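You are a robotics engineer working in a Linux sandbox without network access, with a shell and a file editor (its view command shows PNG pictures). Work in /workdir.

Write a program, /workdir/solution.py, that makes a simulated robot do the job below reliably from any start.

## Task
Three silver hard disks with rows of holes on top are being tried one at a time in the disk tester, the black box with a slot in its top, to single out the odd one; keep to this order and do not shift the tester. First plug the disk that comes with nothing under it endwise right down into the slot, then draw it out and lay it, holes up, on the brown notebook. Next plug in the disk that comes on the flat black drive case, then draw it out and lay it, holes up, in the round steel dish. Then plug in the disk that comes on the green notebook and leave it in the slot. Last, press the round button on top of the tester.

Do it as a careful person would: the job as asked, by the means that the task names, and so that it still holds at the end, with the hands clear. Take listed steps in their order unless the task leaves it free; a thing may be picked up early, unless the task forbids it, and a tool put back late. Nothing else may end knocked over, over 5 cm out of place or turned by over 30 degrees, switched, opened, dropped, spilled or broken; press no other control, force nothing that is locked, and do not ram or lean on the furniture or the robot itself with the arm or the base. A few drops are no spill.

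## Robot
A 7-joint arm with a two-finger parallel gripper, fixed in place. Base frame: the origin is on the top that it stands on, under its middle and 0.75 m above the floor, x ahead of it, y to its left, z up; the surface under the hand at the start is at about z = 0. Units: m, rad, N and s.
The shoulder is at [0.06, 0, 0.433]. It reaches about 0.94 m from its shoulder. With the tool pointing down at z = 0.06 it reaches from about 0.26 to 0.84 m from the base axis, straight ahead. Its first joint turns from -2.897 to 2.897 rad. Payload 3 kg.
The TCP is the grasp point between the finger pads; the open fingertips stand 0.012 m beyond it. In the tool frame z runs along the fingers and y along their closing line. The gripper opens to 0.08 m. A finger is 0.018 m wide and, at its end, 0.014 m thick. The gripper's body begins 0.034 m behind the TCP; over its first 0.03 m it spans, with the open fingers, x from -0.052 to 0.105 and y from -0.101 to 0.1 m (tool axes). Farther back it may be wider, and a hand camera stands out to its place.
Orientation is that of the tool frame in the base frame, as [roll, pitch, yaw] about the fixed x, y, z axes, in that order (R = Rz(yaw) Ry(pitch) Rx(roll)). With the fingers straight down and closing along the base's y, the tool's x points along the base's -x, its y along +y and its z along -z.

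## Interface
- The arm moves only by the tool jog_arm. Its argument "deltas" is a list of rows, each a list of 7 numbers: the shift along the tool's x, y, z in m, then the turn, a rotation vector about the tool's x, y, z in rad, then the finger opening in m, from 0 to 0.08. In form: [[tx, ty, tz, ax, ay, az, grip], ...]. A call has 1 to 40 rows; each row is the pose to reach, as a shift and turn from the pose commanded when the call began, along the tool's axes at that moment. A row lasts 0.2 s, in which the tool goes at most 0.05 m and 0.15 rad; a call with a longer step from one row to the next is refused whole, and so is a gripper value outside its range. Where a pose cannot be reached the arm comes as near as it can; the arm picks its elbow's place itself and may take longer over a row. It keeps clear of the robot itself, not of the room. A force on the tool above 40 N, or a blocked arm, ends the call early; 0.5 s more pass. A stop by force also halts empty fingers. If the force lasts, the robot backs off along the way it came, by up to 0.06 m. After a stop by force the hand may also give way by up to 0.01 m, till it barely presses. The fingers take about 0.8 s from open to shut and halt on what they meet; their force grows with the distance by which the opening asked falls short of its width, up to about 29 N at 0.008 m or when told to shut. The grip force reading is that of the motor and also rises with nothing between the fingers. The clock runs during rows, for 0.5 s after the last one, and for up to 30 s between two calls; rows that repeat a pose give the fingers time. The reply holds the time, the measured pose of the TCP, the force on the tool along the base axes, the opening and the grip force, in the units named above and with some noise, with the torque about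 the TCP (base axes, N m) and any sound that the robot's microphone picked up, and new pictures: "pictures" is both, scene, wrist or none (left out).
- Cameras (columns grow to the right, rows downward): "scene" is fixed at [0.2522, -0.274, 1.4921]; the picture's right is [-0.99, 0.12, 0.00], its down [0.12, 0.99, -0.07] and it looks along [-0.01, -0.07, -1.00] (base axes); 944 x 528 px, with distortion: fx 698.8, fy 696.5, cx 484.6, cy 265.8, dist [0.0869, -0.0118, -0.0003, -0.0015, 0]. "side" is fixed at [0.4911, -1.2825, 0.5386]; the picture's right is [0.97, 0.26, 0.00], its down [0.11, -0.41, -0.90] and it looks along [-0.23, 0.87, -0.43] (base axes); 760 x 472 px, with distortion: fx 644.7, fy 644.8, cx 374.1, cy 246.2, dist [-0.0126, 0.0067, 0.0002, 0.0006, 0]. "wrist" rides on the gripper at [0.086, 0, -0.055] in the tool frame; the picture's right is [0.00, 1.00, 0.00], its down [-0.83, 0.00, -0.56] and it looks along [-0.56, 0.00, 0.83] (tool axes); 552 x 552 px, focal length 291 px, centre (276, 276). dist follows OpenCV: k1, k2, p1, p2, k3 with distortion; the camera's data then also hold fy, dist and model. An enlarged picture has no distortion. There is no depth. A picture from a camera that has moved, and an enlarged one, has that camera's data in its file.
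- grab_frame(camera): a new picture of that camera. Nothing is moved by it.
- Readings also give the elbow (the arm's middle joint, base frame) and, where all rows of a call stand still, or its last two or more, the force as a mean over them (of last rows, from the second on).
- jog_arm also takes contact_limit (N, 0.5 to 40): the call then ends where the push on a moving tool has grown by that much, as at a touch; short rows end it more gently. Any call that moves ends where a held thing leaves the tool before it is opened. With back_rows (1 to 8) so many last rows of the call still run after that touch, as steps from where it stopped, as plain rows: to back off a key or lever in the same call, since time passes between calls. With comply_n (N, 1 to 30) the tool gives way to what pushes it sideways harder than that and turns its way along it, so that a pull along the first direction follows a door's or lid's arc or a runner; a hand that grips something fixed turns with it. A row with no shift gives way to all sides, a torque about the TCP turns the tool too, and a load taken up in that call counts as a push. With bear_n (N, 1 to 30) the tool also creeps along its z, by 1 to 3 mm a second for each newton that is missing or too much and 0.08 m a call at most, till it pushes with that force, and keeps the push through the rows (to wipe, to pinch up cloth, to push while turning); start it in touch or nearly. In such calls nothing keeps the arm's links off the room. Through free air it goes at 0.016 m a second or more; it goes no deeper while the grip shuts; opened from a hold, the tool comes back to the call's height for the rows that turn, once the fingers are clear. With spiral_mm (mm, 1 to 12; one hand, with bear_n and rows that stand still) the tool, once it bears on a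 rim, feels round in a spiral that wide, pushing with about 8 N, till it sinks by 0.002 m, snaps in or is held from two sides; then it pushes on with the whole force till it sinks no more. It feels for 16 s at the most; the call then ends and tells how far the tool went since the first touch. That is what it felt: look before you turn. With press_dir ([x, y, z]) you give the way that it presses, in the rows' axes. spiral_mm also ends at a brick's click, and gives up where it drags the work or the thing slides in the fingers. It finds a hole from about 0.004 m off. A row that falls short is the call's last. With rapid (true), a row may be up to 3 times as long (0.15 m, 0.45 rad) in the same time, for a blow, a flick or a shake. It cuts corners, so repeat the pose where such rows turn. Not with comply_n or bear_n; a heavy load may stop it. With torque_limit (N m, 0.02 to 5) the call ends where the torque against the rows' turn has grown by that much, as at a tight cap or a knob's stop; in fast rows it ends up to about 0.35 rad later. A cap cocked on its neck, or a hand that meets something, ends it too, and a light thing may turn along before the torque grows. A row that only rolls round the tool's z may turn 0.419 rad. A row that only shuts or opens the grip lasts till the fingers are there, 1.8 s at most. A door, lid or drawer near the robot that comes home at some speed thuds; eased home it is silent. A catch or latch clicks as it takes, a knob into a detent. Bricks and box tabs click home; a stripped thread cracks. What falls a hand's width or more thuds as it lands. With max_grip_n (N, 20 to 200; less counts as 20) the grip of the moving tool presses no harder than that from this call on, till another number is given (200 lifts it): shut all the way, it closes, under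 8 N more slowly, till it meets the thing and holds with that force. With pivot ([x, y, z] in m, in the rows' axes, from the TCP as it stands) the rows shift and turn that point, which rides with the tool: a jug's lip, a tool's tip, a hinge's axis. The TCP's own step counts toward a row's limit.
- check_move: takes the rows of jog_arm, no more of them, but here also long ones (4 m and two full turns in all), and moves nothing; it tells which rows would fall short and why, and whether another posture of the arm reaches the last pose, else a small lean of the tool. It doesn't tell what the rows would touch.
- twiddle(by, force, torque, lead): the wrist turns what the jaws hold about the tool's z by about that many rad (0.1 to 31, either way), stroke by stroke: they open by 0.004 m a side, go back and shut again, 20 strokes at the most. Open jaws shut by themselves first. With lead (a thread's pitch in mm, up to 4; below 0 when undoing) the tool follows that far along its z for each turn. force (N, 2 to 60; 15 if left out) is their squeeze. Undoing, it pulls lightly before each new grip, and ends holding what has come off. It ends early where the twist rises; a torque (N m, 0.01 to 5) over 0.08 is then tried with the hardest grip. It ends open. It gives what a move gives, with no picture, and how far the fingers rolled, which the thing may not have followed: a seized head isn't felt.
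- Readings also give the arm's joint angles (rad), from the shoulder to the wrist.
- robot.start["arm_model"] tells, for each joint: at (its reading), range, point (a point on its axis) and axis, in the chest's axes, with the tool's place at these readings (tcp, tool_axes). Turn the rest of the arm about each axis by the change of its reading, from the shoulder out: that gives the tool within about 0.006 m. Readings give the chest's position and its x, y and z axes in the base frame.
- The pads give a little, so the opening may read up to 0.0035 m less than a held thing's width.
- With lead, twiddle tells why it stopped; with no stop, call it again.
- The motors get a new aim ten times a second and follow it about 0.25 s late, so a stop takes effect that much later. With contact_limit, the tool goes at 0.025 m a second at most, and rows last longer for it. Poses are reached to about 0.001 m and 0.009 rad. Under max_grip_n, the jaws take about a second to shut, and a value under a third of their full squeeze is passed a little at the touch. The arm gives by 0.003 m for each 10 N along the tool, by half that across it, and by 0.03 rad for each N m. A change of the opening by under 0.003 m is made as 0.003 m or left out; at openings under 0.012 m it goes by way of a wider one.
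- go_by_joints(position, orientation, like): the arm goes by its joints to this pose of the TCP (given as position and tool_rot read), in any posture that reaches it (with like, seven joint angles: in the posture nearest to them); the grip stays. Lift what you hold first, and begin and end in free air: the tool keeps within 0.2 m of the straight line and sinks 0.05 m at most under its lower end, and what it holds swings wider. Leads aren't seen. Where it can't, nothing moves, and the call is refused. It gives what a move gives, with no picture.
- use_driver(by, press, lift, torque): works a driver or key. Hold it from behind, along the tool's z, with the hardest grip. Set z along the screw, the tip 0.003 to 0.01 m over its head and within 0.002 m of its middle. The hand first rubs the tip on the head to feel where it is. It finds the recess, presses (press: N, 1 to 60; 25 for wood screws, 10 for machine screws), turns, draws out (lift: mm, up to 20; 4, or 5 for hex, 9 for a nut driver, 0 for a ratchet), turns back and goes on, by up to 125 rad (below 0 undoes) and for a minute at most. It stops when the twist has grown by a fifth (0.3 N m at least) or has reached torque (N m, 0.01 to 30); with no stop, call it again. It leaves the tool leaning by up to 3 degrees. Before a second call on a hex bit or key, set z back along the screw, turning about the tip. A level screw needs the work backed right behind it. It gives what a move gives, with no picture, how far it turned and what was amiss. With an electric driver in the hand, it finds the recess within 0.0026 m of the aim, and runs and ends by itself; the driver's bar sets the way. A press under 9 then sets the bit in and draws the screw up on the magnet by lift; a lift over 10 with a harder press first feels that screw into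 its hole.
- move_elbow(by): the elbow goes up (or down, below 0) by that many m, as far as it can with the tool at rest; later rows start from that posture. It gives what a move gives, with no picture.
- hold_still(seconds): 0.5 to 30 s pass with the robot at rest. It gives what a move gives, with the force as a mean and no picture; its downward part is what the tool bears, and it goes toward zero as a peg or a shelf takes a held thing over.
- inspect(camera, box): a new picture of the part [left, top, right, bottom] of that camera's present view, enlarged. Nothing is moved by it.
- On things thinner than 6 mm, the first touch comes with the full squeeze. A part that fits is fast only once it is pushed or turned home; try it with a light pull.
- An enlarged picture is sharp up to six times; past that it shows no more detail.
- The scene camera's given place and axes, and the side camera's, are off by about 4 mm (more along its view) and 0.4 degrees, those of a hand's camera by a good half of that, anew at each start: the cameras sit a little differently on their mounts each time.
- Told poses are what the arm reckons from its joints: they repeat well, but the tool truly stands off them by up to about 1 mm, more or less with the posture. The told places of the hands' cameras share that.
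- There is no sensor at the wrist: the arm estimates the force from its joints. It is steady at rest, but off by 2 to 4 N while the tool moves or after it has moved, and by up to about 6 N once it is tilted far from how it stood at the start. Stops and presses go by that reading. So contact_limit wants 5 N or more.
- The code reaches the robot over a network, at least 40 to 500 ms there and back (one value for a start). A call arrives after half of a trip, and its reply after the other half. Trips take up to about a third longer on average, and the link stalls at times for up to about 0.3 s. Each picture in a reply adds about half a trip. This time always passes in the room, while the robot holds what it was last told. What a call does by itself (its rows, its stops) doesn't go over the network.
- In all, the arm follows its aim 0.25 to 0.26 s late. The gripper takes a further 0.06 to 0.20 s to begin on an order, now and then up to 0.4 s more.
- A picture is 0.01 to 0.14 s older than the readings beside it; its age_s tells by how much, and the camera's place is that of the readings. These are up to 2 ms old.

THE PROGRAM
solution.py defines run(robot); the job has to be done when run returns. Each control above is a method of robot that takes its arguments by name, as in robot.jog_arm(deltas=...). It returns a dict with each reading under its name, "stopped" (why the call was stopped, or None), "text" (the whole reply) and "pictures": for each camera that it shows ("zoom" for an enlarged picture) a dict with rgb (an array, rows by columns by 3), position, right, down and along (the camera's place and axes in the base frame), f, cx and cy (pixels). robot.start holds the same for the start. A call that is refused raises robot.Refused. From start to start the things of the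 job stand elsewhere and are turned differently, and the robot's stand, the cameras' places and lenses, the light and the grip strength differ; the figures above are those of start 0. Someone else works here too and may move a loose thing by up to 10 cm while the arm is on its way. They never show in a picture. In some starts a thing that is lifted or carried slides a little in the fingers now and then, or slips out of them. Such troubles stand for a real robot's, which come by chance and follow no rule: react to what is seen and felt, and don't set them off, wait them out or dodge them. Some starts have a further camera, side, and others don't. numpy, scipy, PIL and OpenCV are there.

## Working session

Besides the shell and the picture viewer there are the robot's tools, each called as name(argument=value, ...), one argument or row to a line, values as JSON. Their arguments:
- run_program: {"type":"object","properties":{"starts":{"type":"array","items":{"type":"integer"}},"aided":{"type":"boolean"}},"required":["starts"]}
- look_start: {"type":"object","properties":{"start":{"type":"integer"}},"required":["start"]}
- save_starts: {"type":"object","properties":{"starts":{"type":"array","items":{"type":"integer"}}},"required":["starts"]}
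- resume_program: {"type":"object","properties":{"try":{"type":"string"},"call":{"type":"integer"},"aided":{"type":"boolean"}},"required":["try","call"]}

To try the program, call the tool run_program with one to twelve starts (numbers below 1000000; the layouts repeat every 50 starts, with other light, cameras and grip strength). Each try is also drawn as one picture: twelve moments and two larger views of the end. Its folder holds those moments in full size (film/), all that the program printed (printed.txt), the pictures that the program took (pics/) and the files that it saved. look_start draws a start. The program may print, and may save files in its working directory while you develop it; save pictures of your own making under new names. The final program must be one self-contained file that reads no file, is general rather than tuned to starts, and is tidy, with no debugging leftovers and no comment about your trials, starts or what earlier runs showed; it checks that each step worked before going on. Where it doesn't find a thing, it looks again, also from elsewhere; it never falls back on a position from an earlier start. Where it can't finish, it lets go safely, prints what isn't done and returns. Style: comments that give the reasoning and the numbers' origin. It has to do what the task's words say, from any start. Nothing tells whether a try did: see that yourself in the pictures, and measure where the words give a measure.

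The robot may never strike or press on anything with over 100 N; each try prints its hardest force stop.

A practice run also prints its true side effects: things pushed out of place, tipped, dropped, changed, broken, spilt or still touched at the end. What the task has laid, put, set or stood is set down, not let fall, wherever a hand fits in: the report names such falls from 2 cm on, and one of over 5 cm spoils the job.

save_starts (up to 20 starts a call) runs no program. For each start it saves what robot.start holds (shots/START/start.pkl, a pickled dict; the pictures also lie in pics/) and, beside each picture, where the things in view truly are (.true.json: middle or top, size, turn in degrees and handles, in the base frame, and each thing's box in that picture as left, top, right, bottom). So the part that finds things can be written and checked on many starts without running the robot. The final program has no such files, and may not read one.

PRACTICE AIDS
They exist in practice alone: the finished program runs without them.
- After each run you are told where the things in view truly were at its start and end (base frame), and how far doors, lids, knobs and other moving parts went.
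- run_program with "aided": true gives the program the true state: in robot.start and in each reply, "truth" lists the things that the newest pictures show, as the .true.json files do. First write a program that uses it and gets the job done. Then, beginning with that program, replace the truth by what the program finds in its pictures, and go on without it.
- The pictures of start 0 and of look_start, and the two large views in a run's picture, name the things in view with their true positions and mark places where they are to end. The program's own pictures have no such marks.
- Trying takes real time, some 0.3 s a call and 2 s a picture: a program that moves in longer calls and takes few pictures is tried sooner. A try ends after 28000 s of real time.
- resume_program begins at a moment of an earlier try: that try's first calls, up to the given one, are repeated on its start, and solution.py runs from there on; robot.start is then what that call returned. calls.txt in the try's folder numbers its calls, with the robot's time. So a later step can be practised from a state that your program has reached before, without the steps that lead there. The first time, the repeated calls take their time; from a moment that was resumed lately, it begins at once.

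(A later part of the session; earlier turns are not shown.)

View /tmp/m_scene0.png

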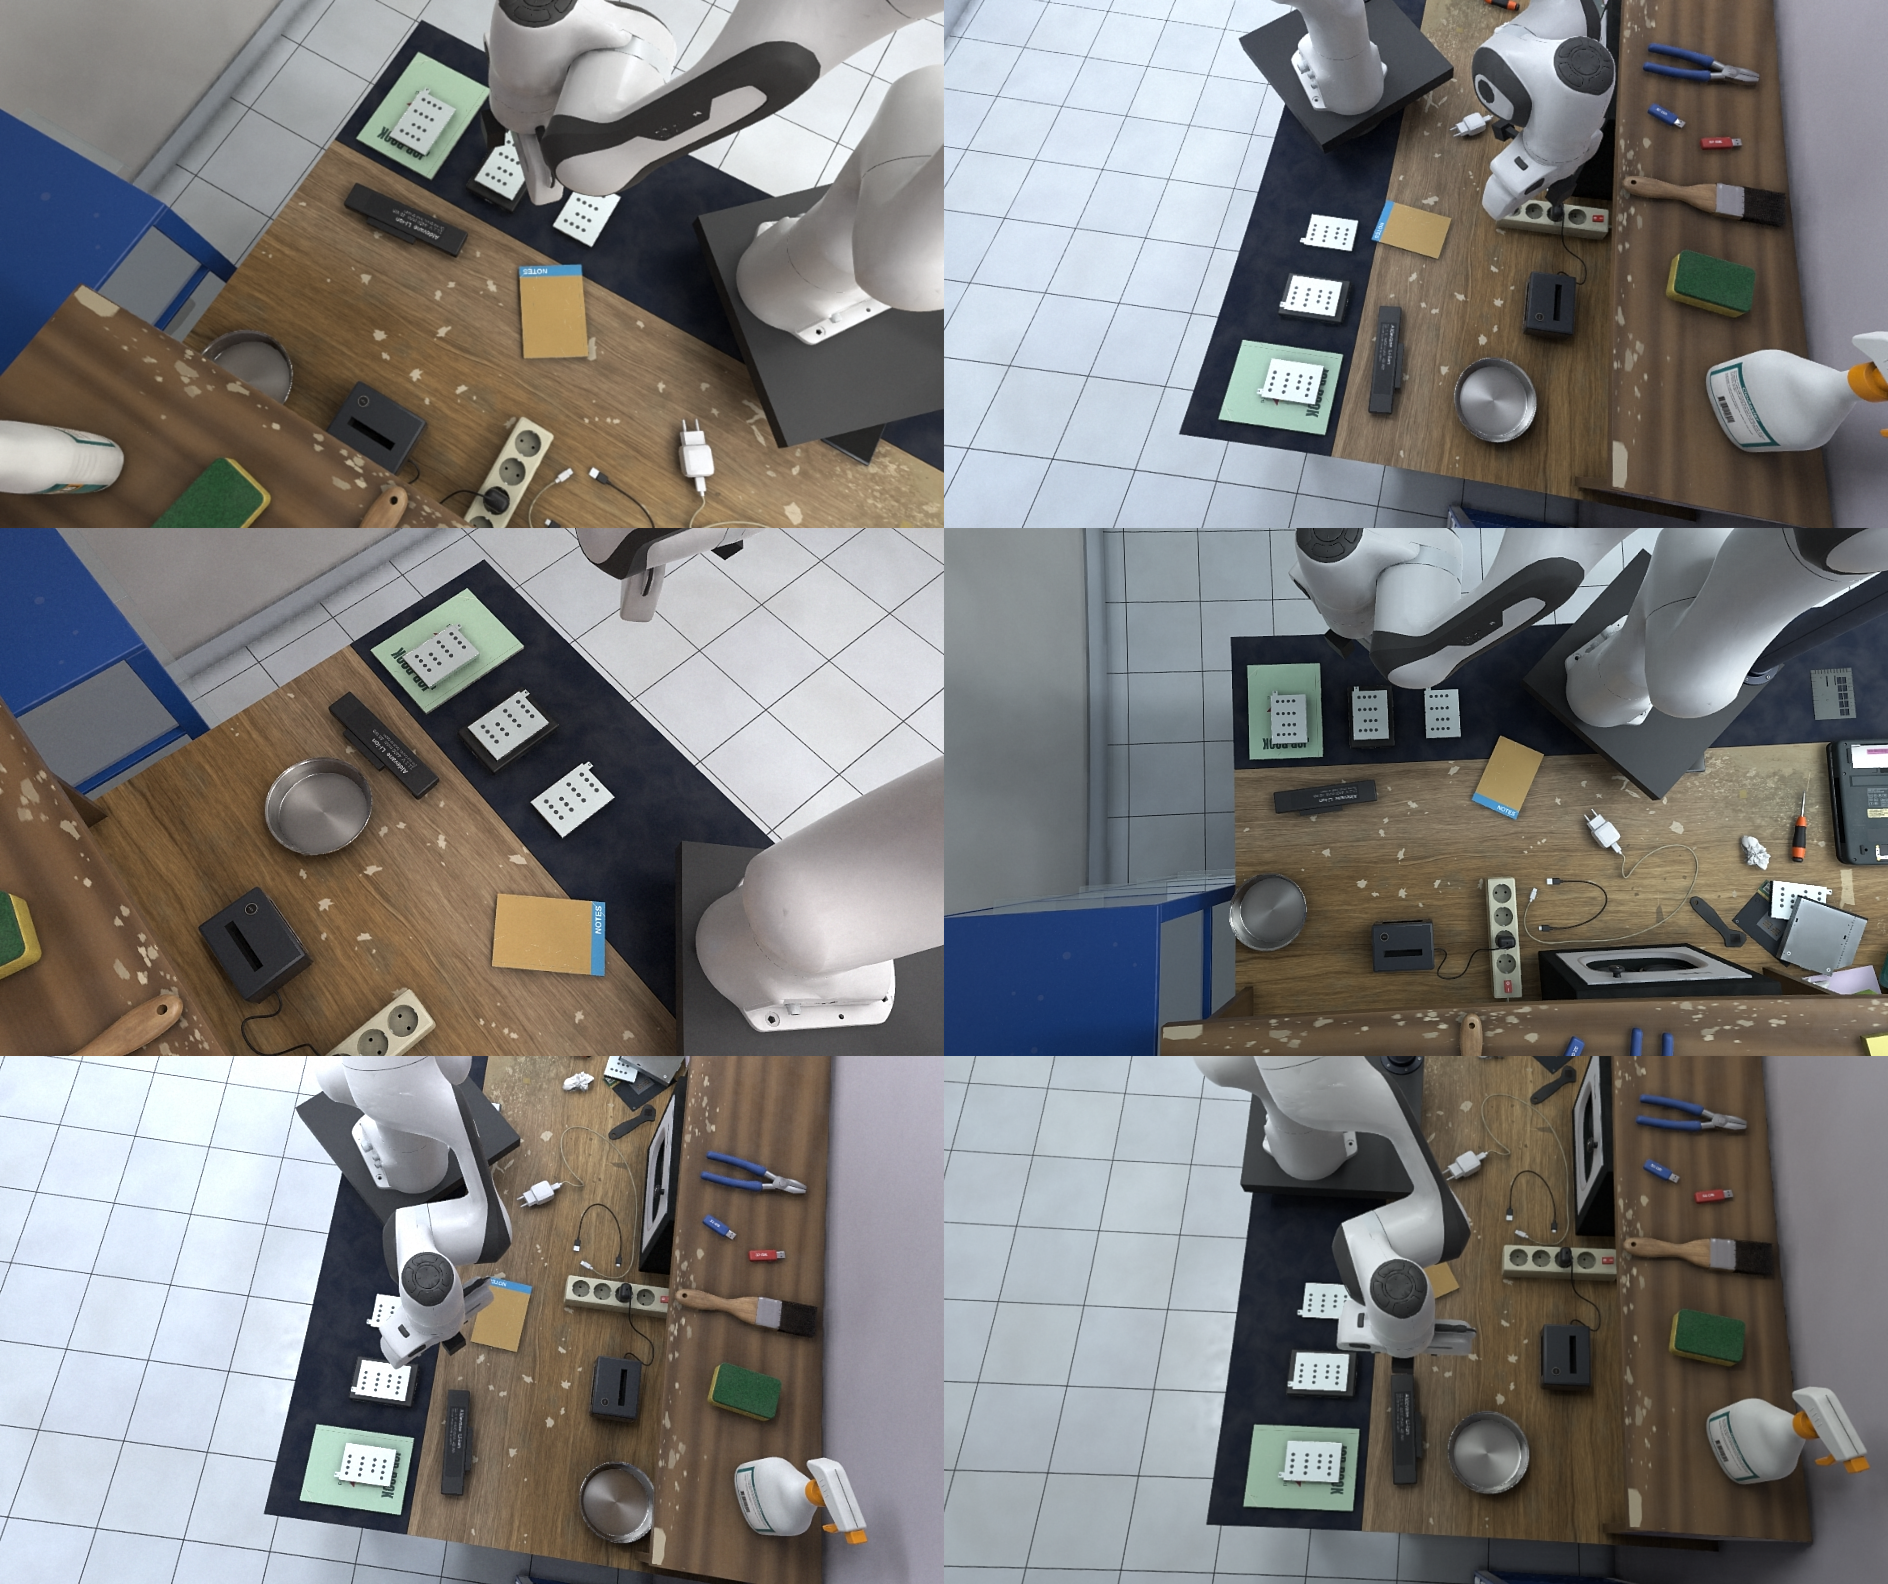

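```bash
mkdir -p /workdir/dev; cd /workdir; cat > dev/lib0.py <<'E'
import numpy as np, pickle, cv2
from scipy.spatial.transform import Rotation as Rot
np.set_printoptions(precision=4, suppress=True, linewidth=160)
X,Y,Z=np.eye(3)
def unit(v): v=np.asarray(v,float); return v/np.linalg.norm(v)
def rot(ax,a): return Rot.from_rotvec(unit(ax)*a).as_matrix()
def frame(x,z):
    z=unit(z); x=unit(np.asarray(x)-z*np.dot(x,z)); return np.column_stack([x,np.cross(z,x),z])
class Arm:
    def __init__(s,robot):
        s.r=robot; s.take(robot.start); s.grip=0.08 if s.last['opening']>0.076 else 0.0
        s.p,s.R=s.pm.copy(),s.Rm.copy(); s.log=[]
    def take(s,rep):
        s.last=rep; s.pm=np.array(rep['position']); s.Rm=Rot.from_euler('xyz',rep['tool_rot']).as_matrix(); return rep
    def move(s,p,R=None,grip=None,step=0.04,turn=0.12,hold=0,**kw):
        p=np.asarray(p,float); R=s.R if R is None else R
        if grip is not None: s.grip=grip
        while True:
            d=s.R.T@(p-s.p); w=Rot.from_matrix(s.R.T@R).as_rotvec()
            n=max(1,int(np.ceil(max(np.linalg.norm(d)/step,np.linalg.norm(w)/turn))))
            m=min(n,40-hold)
            rows=[list(d*k/n)+list(w*k/n)+[s.grip] for k in range(1,m+1)]
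            rows+= [rows[-1]]*hold
            rep=s.take(s.r.jog_arm(deltas=[[float(v) for v in r] for r in rows],**kw))
            s.p=s.p+s.R@d*m/n; s.R=s.R@Rot.from_rotvec(w*m/n).as_matrix()
            if rep['stopped'] or np.linalg.norm(s.p-s.pm)>0.01:
                print('STOP',rep['text']); s.p,s.R=s.pm.copy(),s.Rm.copy(); return rep
            if m==n: return rep
    def joints(s,p,R,like=None):
        kw={} if like is None else {'like':[float(v) for v in like]}
        rep=s.take(s.r.go_by_joints(position=[float(v) for v in p],orientation=[float(v) for v in Rot.from_matrix(R).as_euler('xyz')],**kw))
        s.p,s.R=np.array(p,float),R
        if rep['stopped']: print('STOP',rep['text']); s.p,s.R=s.pm.copy(),s.Rm.copy()
        return rep
    def snap(s,name,cam='wrist',box=None):
        rep=s.r.grab_frame(camera=cam) if box is None else s.r.inspect(camera=cam,box=[int(v) for v in box])
        pic=list(rep['pictures'].values())[0]
        cv2.imwrite(name+'.png',pic['rgb'][...,::-1])
        pickle.dump({'pic':pic,'p':s.pm,'R':s.Rm,'truth':rep.get('truth'),'q':s.last['joint angles'],'opening':s.last['opening']},open(name+'.pkl','wb'))
        return pic
def project(pic,P):
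    d=np.atleast_2d(P)-pic['position']; c=d@np.array([pic['right'],pic['down'],pic['along']]).T
    return np.column_stack([pic['cx']+pic['f']*c[:,0]/c[:,2],pic['cy']+pic.get('fy',pic['f'])*c[:,1]/c[:,2]])
def box_at(pic,P,r):
    u=project(pic,P)[0]; d=np.linalg.norm(P-pic['position']); k=pic['f']*r/d; h,w=pic['rgb'].shape[:2]
    return [max(0,u[0]-k),max(0,u[1]-k),min(w,u[0]+k),min(h,u[1]+k)]
E
cat > dev/exp1.py <<'E'
def run(robot):
    a=Arm(robot); T=robot.start['truth']
    print(T if not isinstance(T,list) else [t['name'] for t in T])
    o=np.array([0.45,0.53,0]); sc=robot.start['pictures']['scene']; sd=robot.start['pictures']['side']
    print(sd['position'])
    a.snap('s_tester','scene',box_at(sc,o+[0,0,.05],0.12))
    a.snap('s_dish','scene',box_at(sc,np.array([0.64,0.375,0.02]),0.12))
    a.snap('s_disk','scene',box_at(sc,np.array([0.67,0.045,0.02]),0.12))
    a.snap('d_tester','side',box_at(sd,o+[0,0,.05],0.12))
    a.snap('d_dish','side',box_at(sd,np.array([0.64,0.375,0.02]),0.12))
    a.snap('d_all','side')
    # hand from the side
    R0=frame(-X,-Z)
    v=unit((sd['position']-np.array([0.5,0.2,0.15]))*[1,1,0]); 
    for k,xx in enumerate([np.cross(Z,v),v,-v]):
        R=frame(xx,-Z)
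        try:
            rep=a.joints([0.5,0.2,0.12],R); print(rep['text'])
        except Exception as e: print(e); continue
        a.snap(f'hand{k}','side',box_at(sd,np.array([0.5,0.2,0.2]),0.16))
    a.joints([0.5,0.2,0.2],frame(Y,-Z))
    for k,(p,th) in enumerate([([0.35,0.0,0.12],34),([0.35,0.02,0.05],10),([0.5,0.0,0.12],34),([0.67,0.0,0.12],34)]):
        t=np.radians(th); R=frame(Y,-Z*np.cos(t)+Y*np.sin(t))
        rep=a.move(p,R); print(rep['text'])
        a.snap(f'w_disk{k}')
        if k<2: a.snap(f'w_diskz{k}','wrist',[126,126,426,426])
    t=np.radians(34); R=frame(Y,-Z*np.cos(t)+Y*np.sin(t))
    a.move([0.62,0.33,0.12],R); a.snap('w_dish')
    a.move([0.45,0.42,0.14],R); a.snap('w_tester'); print(a.last['text'])
    a.snap('w_testerz','wrist',[126,226,426,526])
    a.snap('d_all2','side'); a.snap('s_all2','scene')
E
cat dev/lib0.py dev/exp1.py > solution.py
```

```text
(no output)
```

run_program(
  starts=[6],
  aided=true,
)

```text
start 6: the program ran to its end; ended at 28 s after 30 calls; force stops 0; side effects: none; picture: runs/003_start6/film.png
truly, at the start (base frame, m): spare disk middle [0.35, 0.045, 0.005], turned 90.0 degrees; disk tester bay top [0.45, 0.53, 0.02], turned 0.0 degrees; brown notebook middle [0.265, 0.232, 0.004], turned -62.0 degrees; spare disk middle [0.5, 0.045, 0.021], turned 90.0 degrees; steel parts dish middle [0.64, 0.375, 0.021], turned 171.0 degrees; spare disk middle [0.67, 0.045, 0.012], turned 90.0 degrees; test button middle [0.485, 0.498, 0.055], slid to -0.0 (shut 0.0, open 0.002); laptop battery middle [0.6, 0.22, 0.009], turned 5.0 degrees; external drive middle [0.5, 0.05, 0.008], turned 0.0 degrees; brown notebook cover middle [0.265, 0.232, 0.008], turned to -0.0 degrees (shut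 0.0, open 180.0); green notebook cover middle [0.68, 0.03, 0.007], turned to -0.0 degrees (shut 0.0, open 180.0); green notebook middle [0.68, 0.03, 0.003], turned 0.0 degrees; disk tester middle [0.45, 0.52, 0.028], turned 0.0 degrees
truly, at the end (base frame, m): spare disk middle [0.35, 0.045, 0.005], turned 90.0 degrees; disk tester bay top [0.45, 0.53, 0.02], turned 0.0 degrees; brown notebook middle [0.265, 0.232, 0.004], turned -62.0 degrees; spare disk middle [0.5, 0.045, 0.021], turned 90.0 degrees; steel parts dish middle [0.64, 0.375, 0.021], turned 171.0 degrees; spare disk middle [0.67, 0.045, 0.012], turned 90.0 degrees; test button middle [0.485, 0.498, 0.055], slid to -0.0 (shut 0.0, open 0.002); disk tester middle [0.45, 0.52, 0.028], turned 0.0 degrees; disk tester cord middle [0.325, 0.551, 0.031]; black power adapter middle [0.25, 0.517, 0.039], turned 0.0 degrees; power strip middle [0.25, 0.512, 0.021], turned 0.0 degrees; laptop battery middle [0.6, 0.22, 0.009], turned 5.0 degrees; power strip switch middle [0.25, 0.604, 0.045], turned to -12.0 degrees (shut -12.0, open 12.0); brown notebook cover middle [0.265, 0.232, 0.008], turned to -0.0 degrees (shut 0.0, open 180.0); sponge middle [0.49, 0.67, 0.339]; black micro plug middle [0.164, 0.504, 0.004], turned -92.0 degrees
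truly, parts that move: test button slides from 0 (shut) to 2 (open) mm: -0 at the start, -0 to -0 on the way, -0 at the end; brown notebook cover turns from 0 (shut) to 180 (open) degrees: -0 at the start, -0 to -0 on the way, -0 at the end; green notebook cover turns from 0 (shut) to 180 (open) degrees: -0 at the start, -0 to -0 on the way, -0 at the end; power strip switch turns from -12 (shut) to 12 (open) degrees: -12 at the start, -12 to -12 on the way, -12 at the end
[0.0, 0.0, 1.0]]
t: 12.3
position: [0.5004, 0.1996, 0.1203]
tool_rot: [3.14, -0.003, -2.771]
force: [-1.9, -1.5, -1.6]
ft_torque: [-0.03, -0.21, 0.09]
opening: 0.08
grasp_force: 0.2
joint angles: [1.058, 0.567, -0.518, 2.354, 0.782, 0.391, -0.504]
elbow: [0.209, 0.1799, 0.661]
chest position: [-0.0002, 0.0, 0.433]
chest axes: [[1.0, 0.0, 0.0], [0.0, 1.0, 0.0], [0.0, 0.0, 1.0]]
t: 17.7
position: [0.3495, 0.0002, 0.1199]
tool_rot: [3.136, -0.593, 1.573]
force: [-2.2, -0.7, -0.3]
ft_torque: [0.03, -0.11, -0.07]
opening: 0.08
grasp_force: 0.1
joint angles: [0.826, 0.463, -0.908, 2.768, 1.504, 0.956, 0.077]
elbow: [0.2339, 0.0931, 0.6929]
joints allow a turn about the tool's z of: [1.92, -3.665]
chest position: [-0.0002, 0.0, 0.433]
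chest axes: [[1.0, -0.0001, 0.0], [0.0001, 1.0, 0.0], [0.0, 0.0, 1.0]]
t: 19.4
position: [0.3503, 0.02, 0.0496]
tool_rot: [-3.14, -0.176, 1.569]
force: [-0.8, -0.7, -1.4]
ft_torque: [-0.08, -0.13, -0.16]
opening: 0.08
grasp_force: 0.0
joint angles: [1.031, 0.726, -0.661, 2.669, 1.92, 0.614, 0.134]
elbow: [0.236, 0.1959, 0.6261]
joints allow a turn about the tool's z of: [2.094, -4.189]
chest position: [-0.0002, 0.0, 0.433]
chest axes: [[1.0, 0.0, 0.0], [0.0, 1.0, 0.0], [0.0, 0.0, 1.0]]
t: 21.2
position: [0.4999, -0.0006, 0.1206]
tool_rot: [-3.136, -0.588, 1.569]
force: [-1.2, -1.6, -1.6]
ft_torque: [0.2, -0.33, -0.36]
opening: 0.08
grasp_force: 0.1
joint angles: [0.705, 0.672, -0.822, 2.356, 1.41, 1.086, 0.335]
elbow: [0.282, 0.1099, 0.6448]
joints allow a turn about the tool's z of: [1.745, -4.014]
chest position: [-0.0002, 0.0, 0.433]
chest axes: [[1.0, -0.0001, 0.0], [0.0001, 1.0, 0.0], [0.0, 0.0, 1.0]]
t: 23.0
position: [0.6696, -0.0, 0.1198]
tool_rot: [-3.136, -0.595, 1.571]
force: [-2.9, -1.4, -1.8]
ft_torque: [0.11, -0.27, -0.29]
opening: 0.08
grasp_force: 0.0
joint angles: [0.504, 0.953, -0.742, 1.777, 1.356, 1.239, 0.611]
elbow: [0.343, 0.093, 0.5671]
joints allow a turn about the tool's z of: [1.396, -4.363]
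chest position: [-0.0002, 0.0, 0.433]
chest axes: [[1.0, 0.0, 0.0], [0.0, 1.0, 0.0], [0.0, 0.0, 1.0]]
t: 27.2
position: [0.4493, 0.4204, 0.1404]
tool_rot: [3.14, -0.595, 1.571]
force: [-0.5, -0.3, -0.9]
ft_torque: [0.23, -0.29, -0.32]
opening: 0.08
grasp_force: 0.1
joint angles: [1.267, 0.621, -0.464, 2.147, 1.754, 0.604, 0.897]
elbow: [0.1681, 0.2221, 0.6469]
joints allow a turn about the tool's z of: [1.047, -4.712]
chest position: [-0.0002, 0.0, 0.433]
chest axes: [[1.0, 0.0, 0.0], [0.0, 1.0, 0.0], [0.0, 0.0, 1.0]]
```

```bash
cd /workdir; ls -R runs/003_start6 | head -80; head -c 1500 runs/003_start6/printed.txt; python3 -c "
from PIL import Image;import glob
for f in sorted(glob.glob('runs/003_start6/**/[a-z]*.png',recursive=True)): print(f,Image.open(f).size)"
```

```text
runs/003_start6:
calls.txt
d_all.pkl
d_all.png
d_all2.pkl
d_all2.png
d_dish.pkl
d_dish.png
d_tester.pkl
d_tester.png
film
film.png
hand0.pkl
hand0.png
hand1.pkl
hand1.png
hand2.pkl
hand2.png
pics
printed.txt
s_all2.pkl
s_all2.png
s_dish.pkl
s_dish.png
s_disk.pkl
s_disk.png
s_tester.pkl
s_tester.png
solution.py
w_dish.pkl
w_dish.png
w_disk0.pkl
w_disk0.png
w_disk1.pkl
w_disk1.png
w_disk2.pkl
w_disk2.png
w_disk3.pkl
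w_disk3.png
w_diskz0.pkl
w_diskz0.png
w_diskz1.pkl
w_diskz1.png
w_tester.pkl
w_tester.png
w_testerz.pkl
w_testerz.png

runs/003_start6/film:
00_0s.png
01_9s.png
02_9s.png
03_16s.png
04_16s.png
05_21s.png
06_21s.png
07_27s.png
08_27s.png
09_28s.png
10_28s.png
11_28s.png

runs/003_start6/pics:
000_scene.json
000_scene.png
000_side.json
000_side.png
000_wrist.json
000_wrist.png
001_zoom.json
001_zoom.png
002_zoom.json
002_zoom.png
003_zoom.json
003_zoom.png
004_zoom.json
004_zoom.png
005_zoom.json
005_zoom.png
006_side.json
['spare disk', 'disk tester bay', 'brown notebook', 'spare disk', 'steel parts dish', 'spare disk', 'test button', 'laptop battery', 'external drive', 'brown notebook cover', 'green notebook cover', 'green notebook', 'disk tester']
[1.1985 0.4739 0.5307]
t: 2.8
position: [0.4999, 0.1999, 0.12]
tool_rot: [3.14, -0.003, 1.945]
force: [-1.3, -1.2, -1.3]
ft_torque: [0.04, 0.01, -0.07]
opening: 0.08
grasp_force: 0.0
joint angles: [0.831, 0.508, -0.319, 2.386, 0.539, 0.309, 1.229]
elbow: [0.229, 0.1469, 0.6711]
chest position: [-0.0002, 0.0, 0.433]
chest axes: [[1.0, 0.0, 0.0], [0.0, 1.0, 0.0], [0.0, 0.0, 1.0]]
t: 8.7
position: [0.4998, 0.2002, 0.1202]
tool_rot: [3.141, 0.002, 0.375]
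force: [-1.2, -1.3, -2.4]
ft_torque: [-0.16, -0.07, 0.02]
opening: 0.08
grasp_force: 0.2
joint angles: [-0.262, 0.586, 0.569, 2.349, -0.843, 0.412, -2.489]
elbow: [0.297, -0.017, 0.6582]
chest position: [-0.0002, 0.0, 0.433]
chest axes: [[1.0, 0.0, 0.0], [0.0, 1.0, 0.0], [0.0, 0.0, 1.0]]
t: 12.3
position: [0.5004, 0.1996, 0.1203]
tool_rot: [3.14, -0.003, -2.771]
force: [-1.9, -1.5, -1.6]
ft_torque: [-0.03, -0.21, 0.09]
opening: 0.08
grasp_force: 0.2
joint angles: [1.058, 0.567, -0.518, 2.354, 0.782, 0.391, -0.504]
elbow: [0.209, 0.1799, 0.661]
chest position: [-0.0002, 0.0, 0.433]
chest axes: [[1.0, 0.0, 0.0], [0.0, 1.0, 0.0], [0.0, 0.0, 1.0]]
t: 17.7
position: [0.3495, 0.0002, 0.1199]
tool_rot: [3.136, -0.593, 1.573]
force: [-2.2, -0.7, -0.3]
ft_torque: [0.03, -0.11, -0.07]
opening: 0.08
grasp_force: runs/003_start6/d_all.png (760, 472)
runs/003_start6/d_all2.png (760, 472)
runs/003_start6/d_dish.png (760, 473)
runs/003_start6/d_tester.png (760, 473)
runs/003_start6/film.png (1280, 1000)
runs/003_start6/hand0.png (760, 473)
runs/003_start6/hand1.png (760, 473)
runs/003_start6/hand2.png (760, 473)
runs/003_start6/s_all2.png (944, 528)
runs/003_start6/s_dish.png (944, 523)
runs/003_start6/s_disk.png (944, 523)
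runs/003_start6/s_tester.png (944, 523)
runs/003_start6/w_dish.png (552, 552)
runs/003_start6/w_disk0.png (552, 552)
runs/003_start6/w_disk1.png (552, 552)
runs/003_start6/w_disk2.png (552, 552)
runs/003_start6/w_disk3.png (552, 552)
runs/003_start6/w_diskz0.png (552, 552)
runs/003_start6/w_diskz1.png (552, 552)
runs/003_start6/w_tester.png (552, 552)
runs/003_start6/w_testerz.png (552, 552)
```

```bash
cd /workdir; cat > dev/mont.py <<'E'
import sys
from PIL import Image
out=sys.argv[1]; cols=int(sys.argv[2]); ims=[Image.open(f).convert('RGB') for f in sys.argv[3:]]
w=max(i.size[0] for i in ims); h=max(i.size[1] for i in ims); rows=-(-len(ims)//cols)
W=Image.new('RGB',(w*cols,h*rows))
for k,i in enumerate(ims): W.paste(i,((k%cols)*w,(k//cols)*h))
if W.size[0]>1900: W=W.resize((1900,int(W.size[1]*1900/W.size[0])),Image.LANCZOS)
W.save(out)
E
cd runs/003_start6; python3 ../../dev/mont.py /tmp/a.png 3 w_disk0.png w_disk1.png w_diskz1.png w_dish.png w_tester.png w_testerz.png;  python3 ../../dev/mont.py /tmp/b.png 2 hand0.png hand1.png hand2.png d_all2.png d_dish.png d_tester.png
```

```text
(no output)
```

View /tmp/a.png

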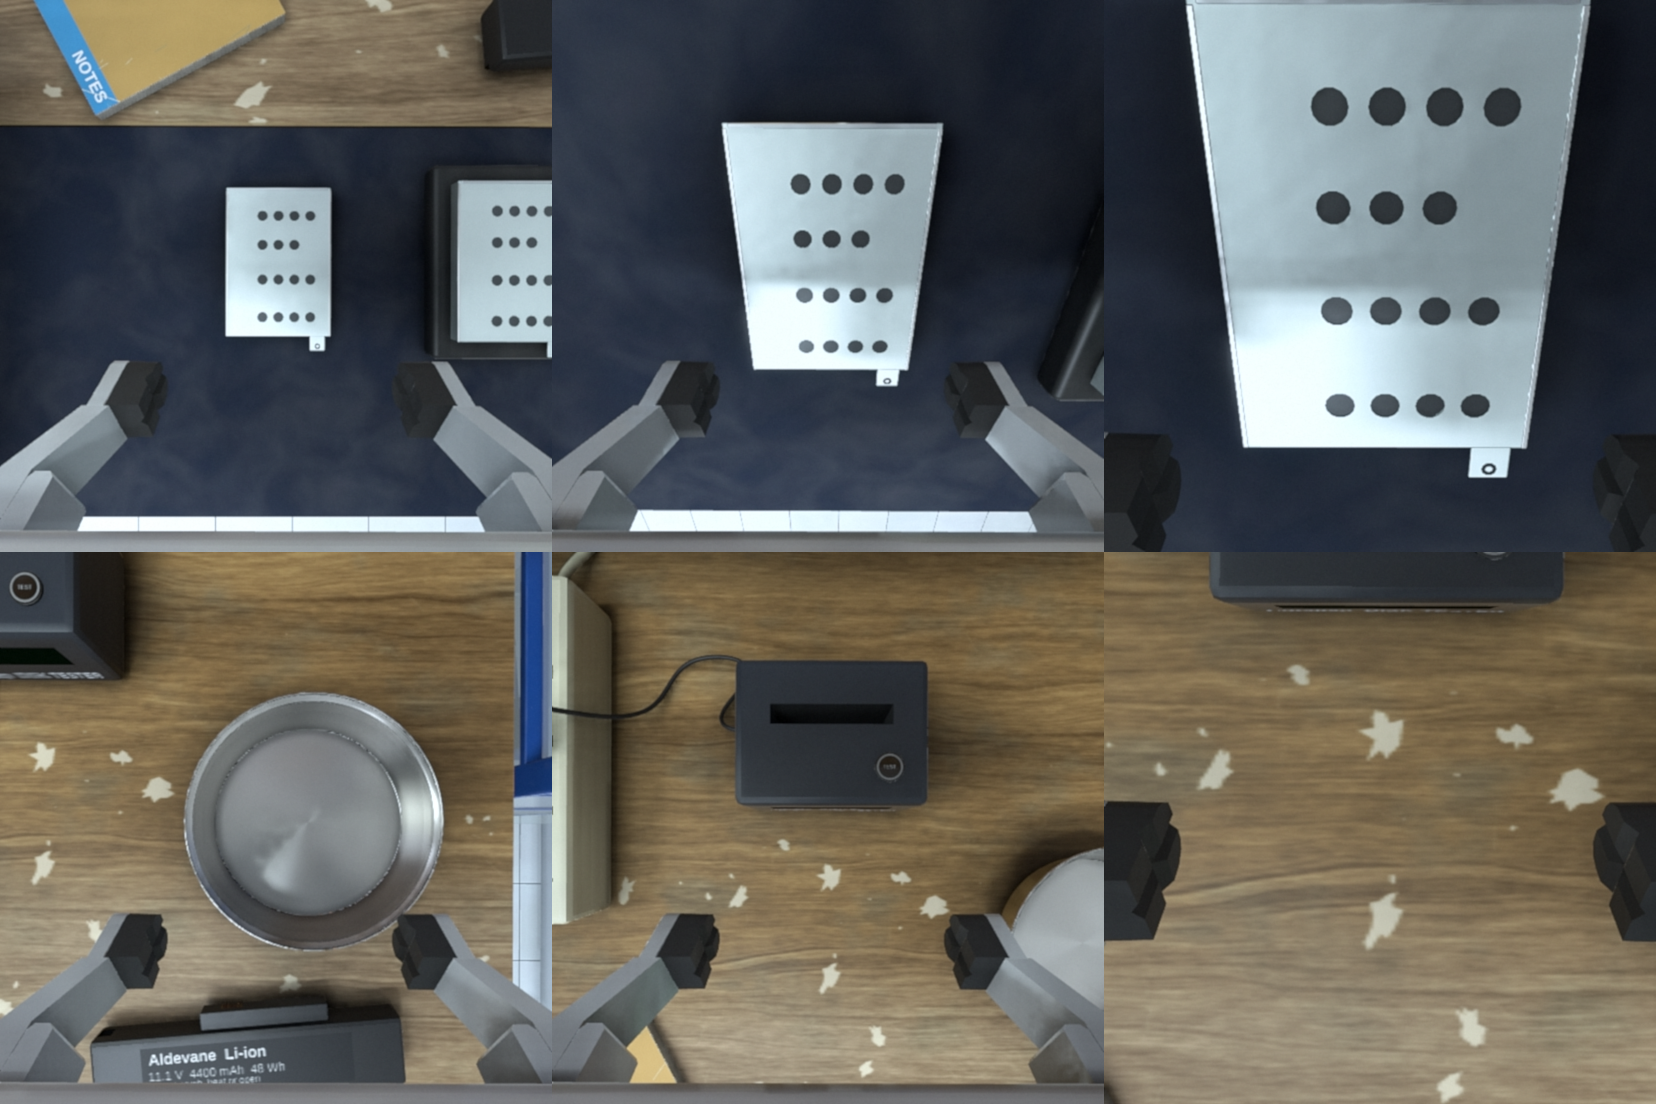

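View /tmp/b.png

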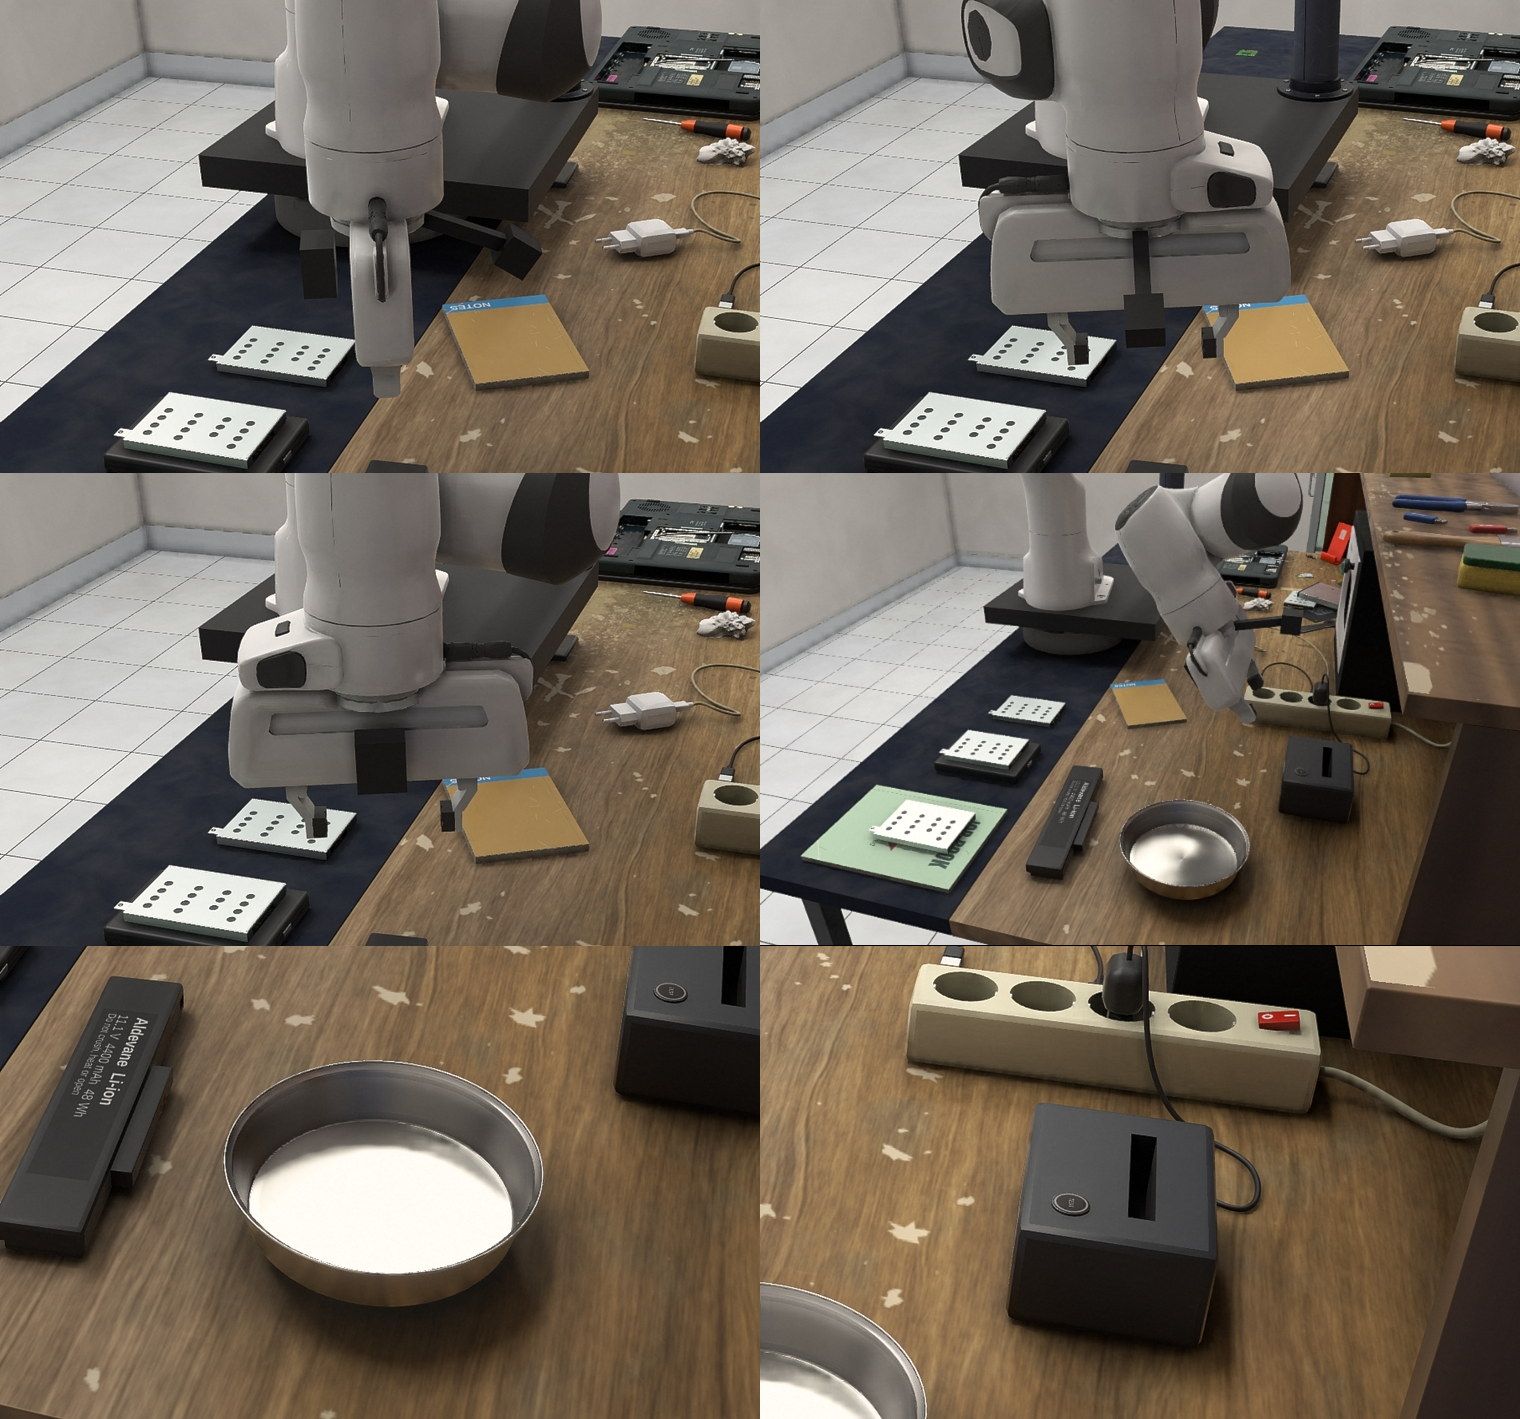

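```bash
cd /workdir; cat > dev/meas1.py <<'E'
import sys; sys.path.insert(0,'dev')
from lib0 import *
D='runs/003_start6/'
def L(n): return pickle.load(open(D+n+'.pkl','rb'))
def ray(pic,uv):
    uv=np.atleast_2d(uv).astype(float)
    return pic['along']+np.outer((uv[:,0]-pic['cx'])/pic['f'],pic['right'])+np.outer((uv[:,1]-pic['cy'])/pic.get('fy',pic['f']),pic['down'])
def onplane(pic,uv,p0,n):
    r=ray(pic,uv); t=((np.array(p0)-pic['position'])@n)/(r@n); return pic['position']+r*t[:,None]
def rect(pic,o,ex,ey,xr,yr,res):
    xs=np.arange(xr[0],xr[1],res); ys=np.arange(yr[1],yr[0],-res)
    G=np.array(o)+xs[None,:,None]*ex+ys[:,None,None]*ey
    uv=project(pic,G.reshape(-1,3)).reshape(len(ys),len(xs),2).astype(np.float32)
    im=cv2.remap(pic['rgb'],uv[...,0]-.5,uv[...,1]-.5,cv2.INTER_CUBIC)[...,::-1].copy()
    return im,xs,ys
def grid(im,xs,ys,st=0.01):
    res=xs[1]-xs[0]
    for k in range(-100,100):
        v=k*st
        if xs[0]<=v<=xs[-1]:
            c=int(round((v-xs[0])/res)); im[:,c]=(im[:,c]*0.6+np.array([0,100,0] if k else [0,0,100])).clip(0,255); 
            if k%2==0: cv2.putText(im,str(int(round(v*1000))),(c-8,12),0,0.35,(0,255,255))
        if ys[-1]<=v<=ys[0]:
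            c=int(round((ys[0]-v)/res)); im[c]=(im[c]*0.6+np.array([0,100,0] if k else [0,0,100])).clip(0,255)
            if k%2==0: cv2.putText(im,str(int(round(v*1000))),(0,c+4),0,0.35,(0,255,255))
    return im
if __name__=='__main__':
    d=L('hand0'); print({k:v for k,v in d['pic'].items() if k!='rgb'}); R=d['R']
    cv2.imwrite('/tmp/h0.png',grid(*rect(d['pic'],d['p'],R[:,0],-R[:,2],(-0.12,0.16),(-0.03,0.24),0.0004)))
    d=L('hand2'); R=d['R']
    cv2.imwrite('/tmp/h2.png',grid(*rect(d['pic'],d['p'],R[:,1],-R[:,2],(-0.14,0.14),(-0.03,0.24),0.0004)))
    d=L('w_disk0'); cv2.imwrite('/tmp/k0.png',grid(*rect(d['pic'],[0.35,0.045,0.0098],X,Y,(-0.06,0.06),(-0.07,0.07),0.0002)))
    d=L('w_tester'); cv2.imwrite('/tmp/t0.png',grid(*rect(d['pic'],[0.45,0.53,0.055],X,Y,(-0.07,0.07),(-0.07,0.07),0.0002)))
    d=L('w_dish'); cv2.imwrite('/tmp/d0.png',grid(*rect(d['pic'],[0.64,0.375,0.042],X,Y,(-0.09,0.09),(-0.09,0.09),0.00026)))
    cv2.imwrite('/tmp/d1.png',grid(*rect(d['pic'],[0.64,0.375,0.003],X,Y,(-0.09,0.09),(-0.09,0.09),0.00026)))
    for n in ['w_disk0','w_disk1','w_diskz1']:
        d=L(n); pic=d['pic']; print(n,{k:v for k,v in pic.items() if k!='rgb'}); print(d['R'].T@(pic['position']-d['p']),d['R'].T@pic['along'],d['R'].T@pic['right'])
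E
python3 dev/meas1.py; python3 dev/mont.py /tmp/a.png 3 /tmp/h0.png /tmp/h2.png /tmp/k0.png /tmp/t0.png /tmp/d0.png /tmp/d1.png
```

```text
{'position': array([1.1985, 0.4739, 0.5307]), 'right': array([-0.2742,  0.9617,  0.    ]), 'down': array([ 0.4841,  0.138 , -0.8641]), 'along': array([-0.8309, -0.2369, -0.5034]), 'f': 1208.8, 'cx': 487.8, 'cy': 371.2, 'age_s': 0.094}
w_disk0 {'position': array([0.3495, 0.0417, 0.2127]), 'right': array([ 1.    , -0.0019,  0.0036]), 'down': array([-0.0019, -1.    ,  0.004 ]), 'along': array([ 0.0036, -0.004 , -1.    ]), 'f': 290.7, 'cx': 276.0, 'cy': 276.0, 'age_s': 0.043}
[ 0.0863  0.0004 -0.0538] [-0.5622 -0.001   0.827 ] [-0.0014  1.      0.0003]
w_disk1 {'position': array([0.3506, 0.0956, 0.1182]), 'right': array([ 1.    , -0.0014, -0.0005]), 'down': array([-0.001 , -0.9131,  0.4075]), 'along': array([-0.001 , -0.4075, -0.9131]), 'f': 290.7, 'cx': 276.0, 'cy': 276.0, 'age_s': 0.033}
[ 0.0864  0.0001 -0.0543] [-0.5611  0.0011  0.8276] [ 0.0003  1.     -0.001 ]
w_diskz1 {'position': array([0.3506, 0.0955, 0.1183]), 'right': array([ 1.    , -0.0009, -0.0001]), 'down': array([-0.0007, -0.9132,  0.4074]), 'along': array([-0.0005, -0.4074, -0.9132]), 'f': 534.8, 'cx': 276.0, 'cy': 276.0, 'age_s': 0.04}
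[ 0.0864  0.0001 -0.0544] [-0.561   0.0016  0.8278] [ 0.0009  1.     -0.0013]
```

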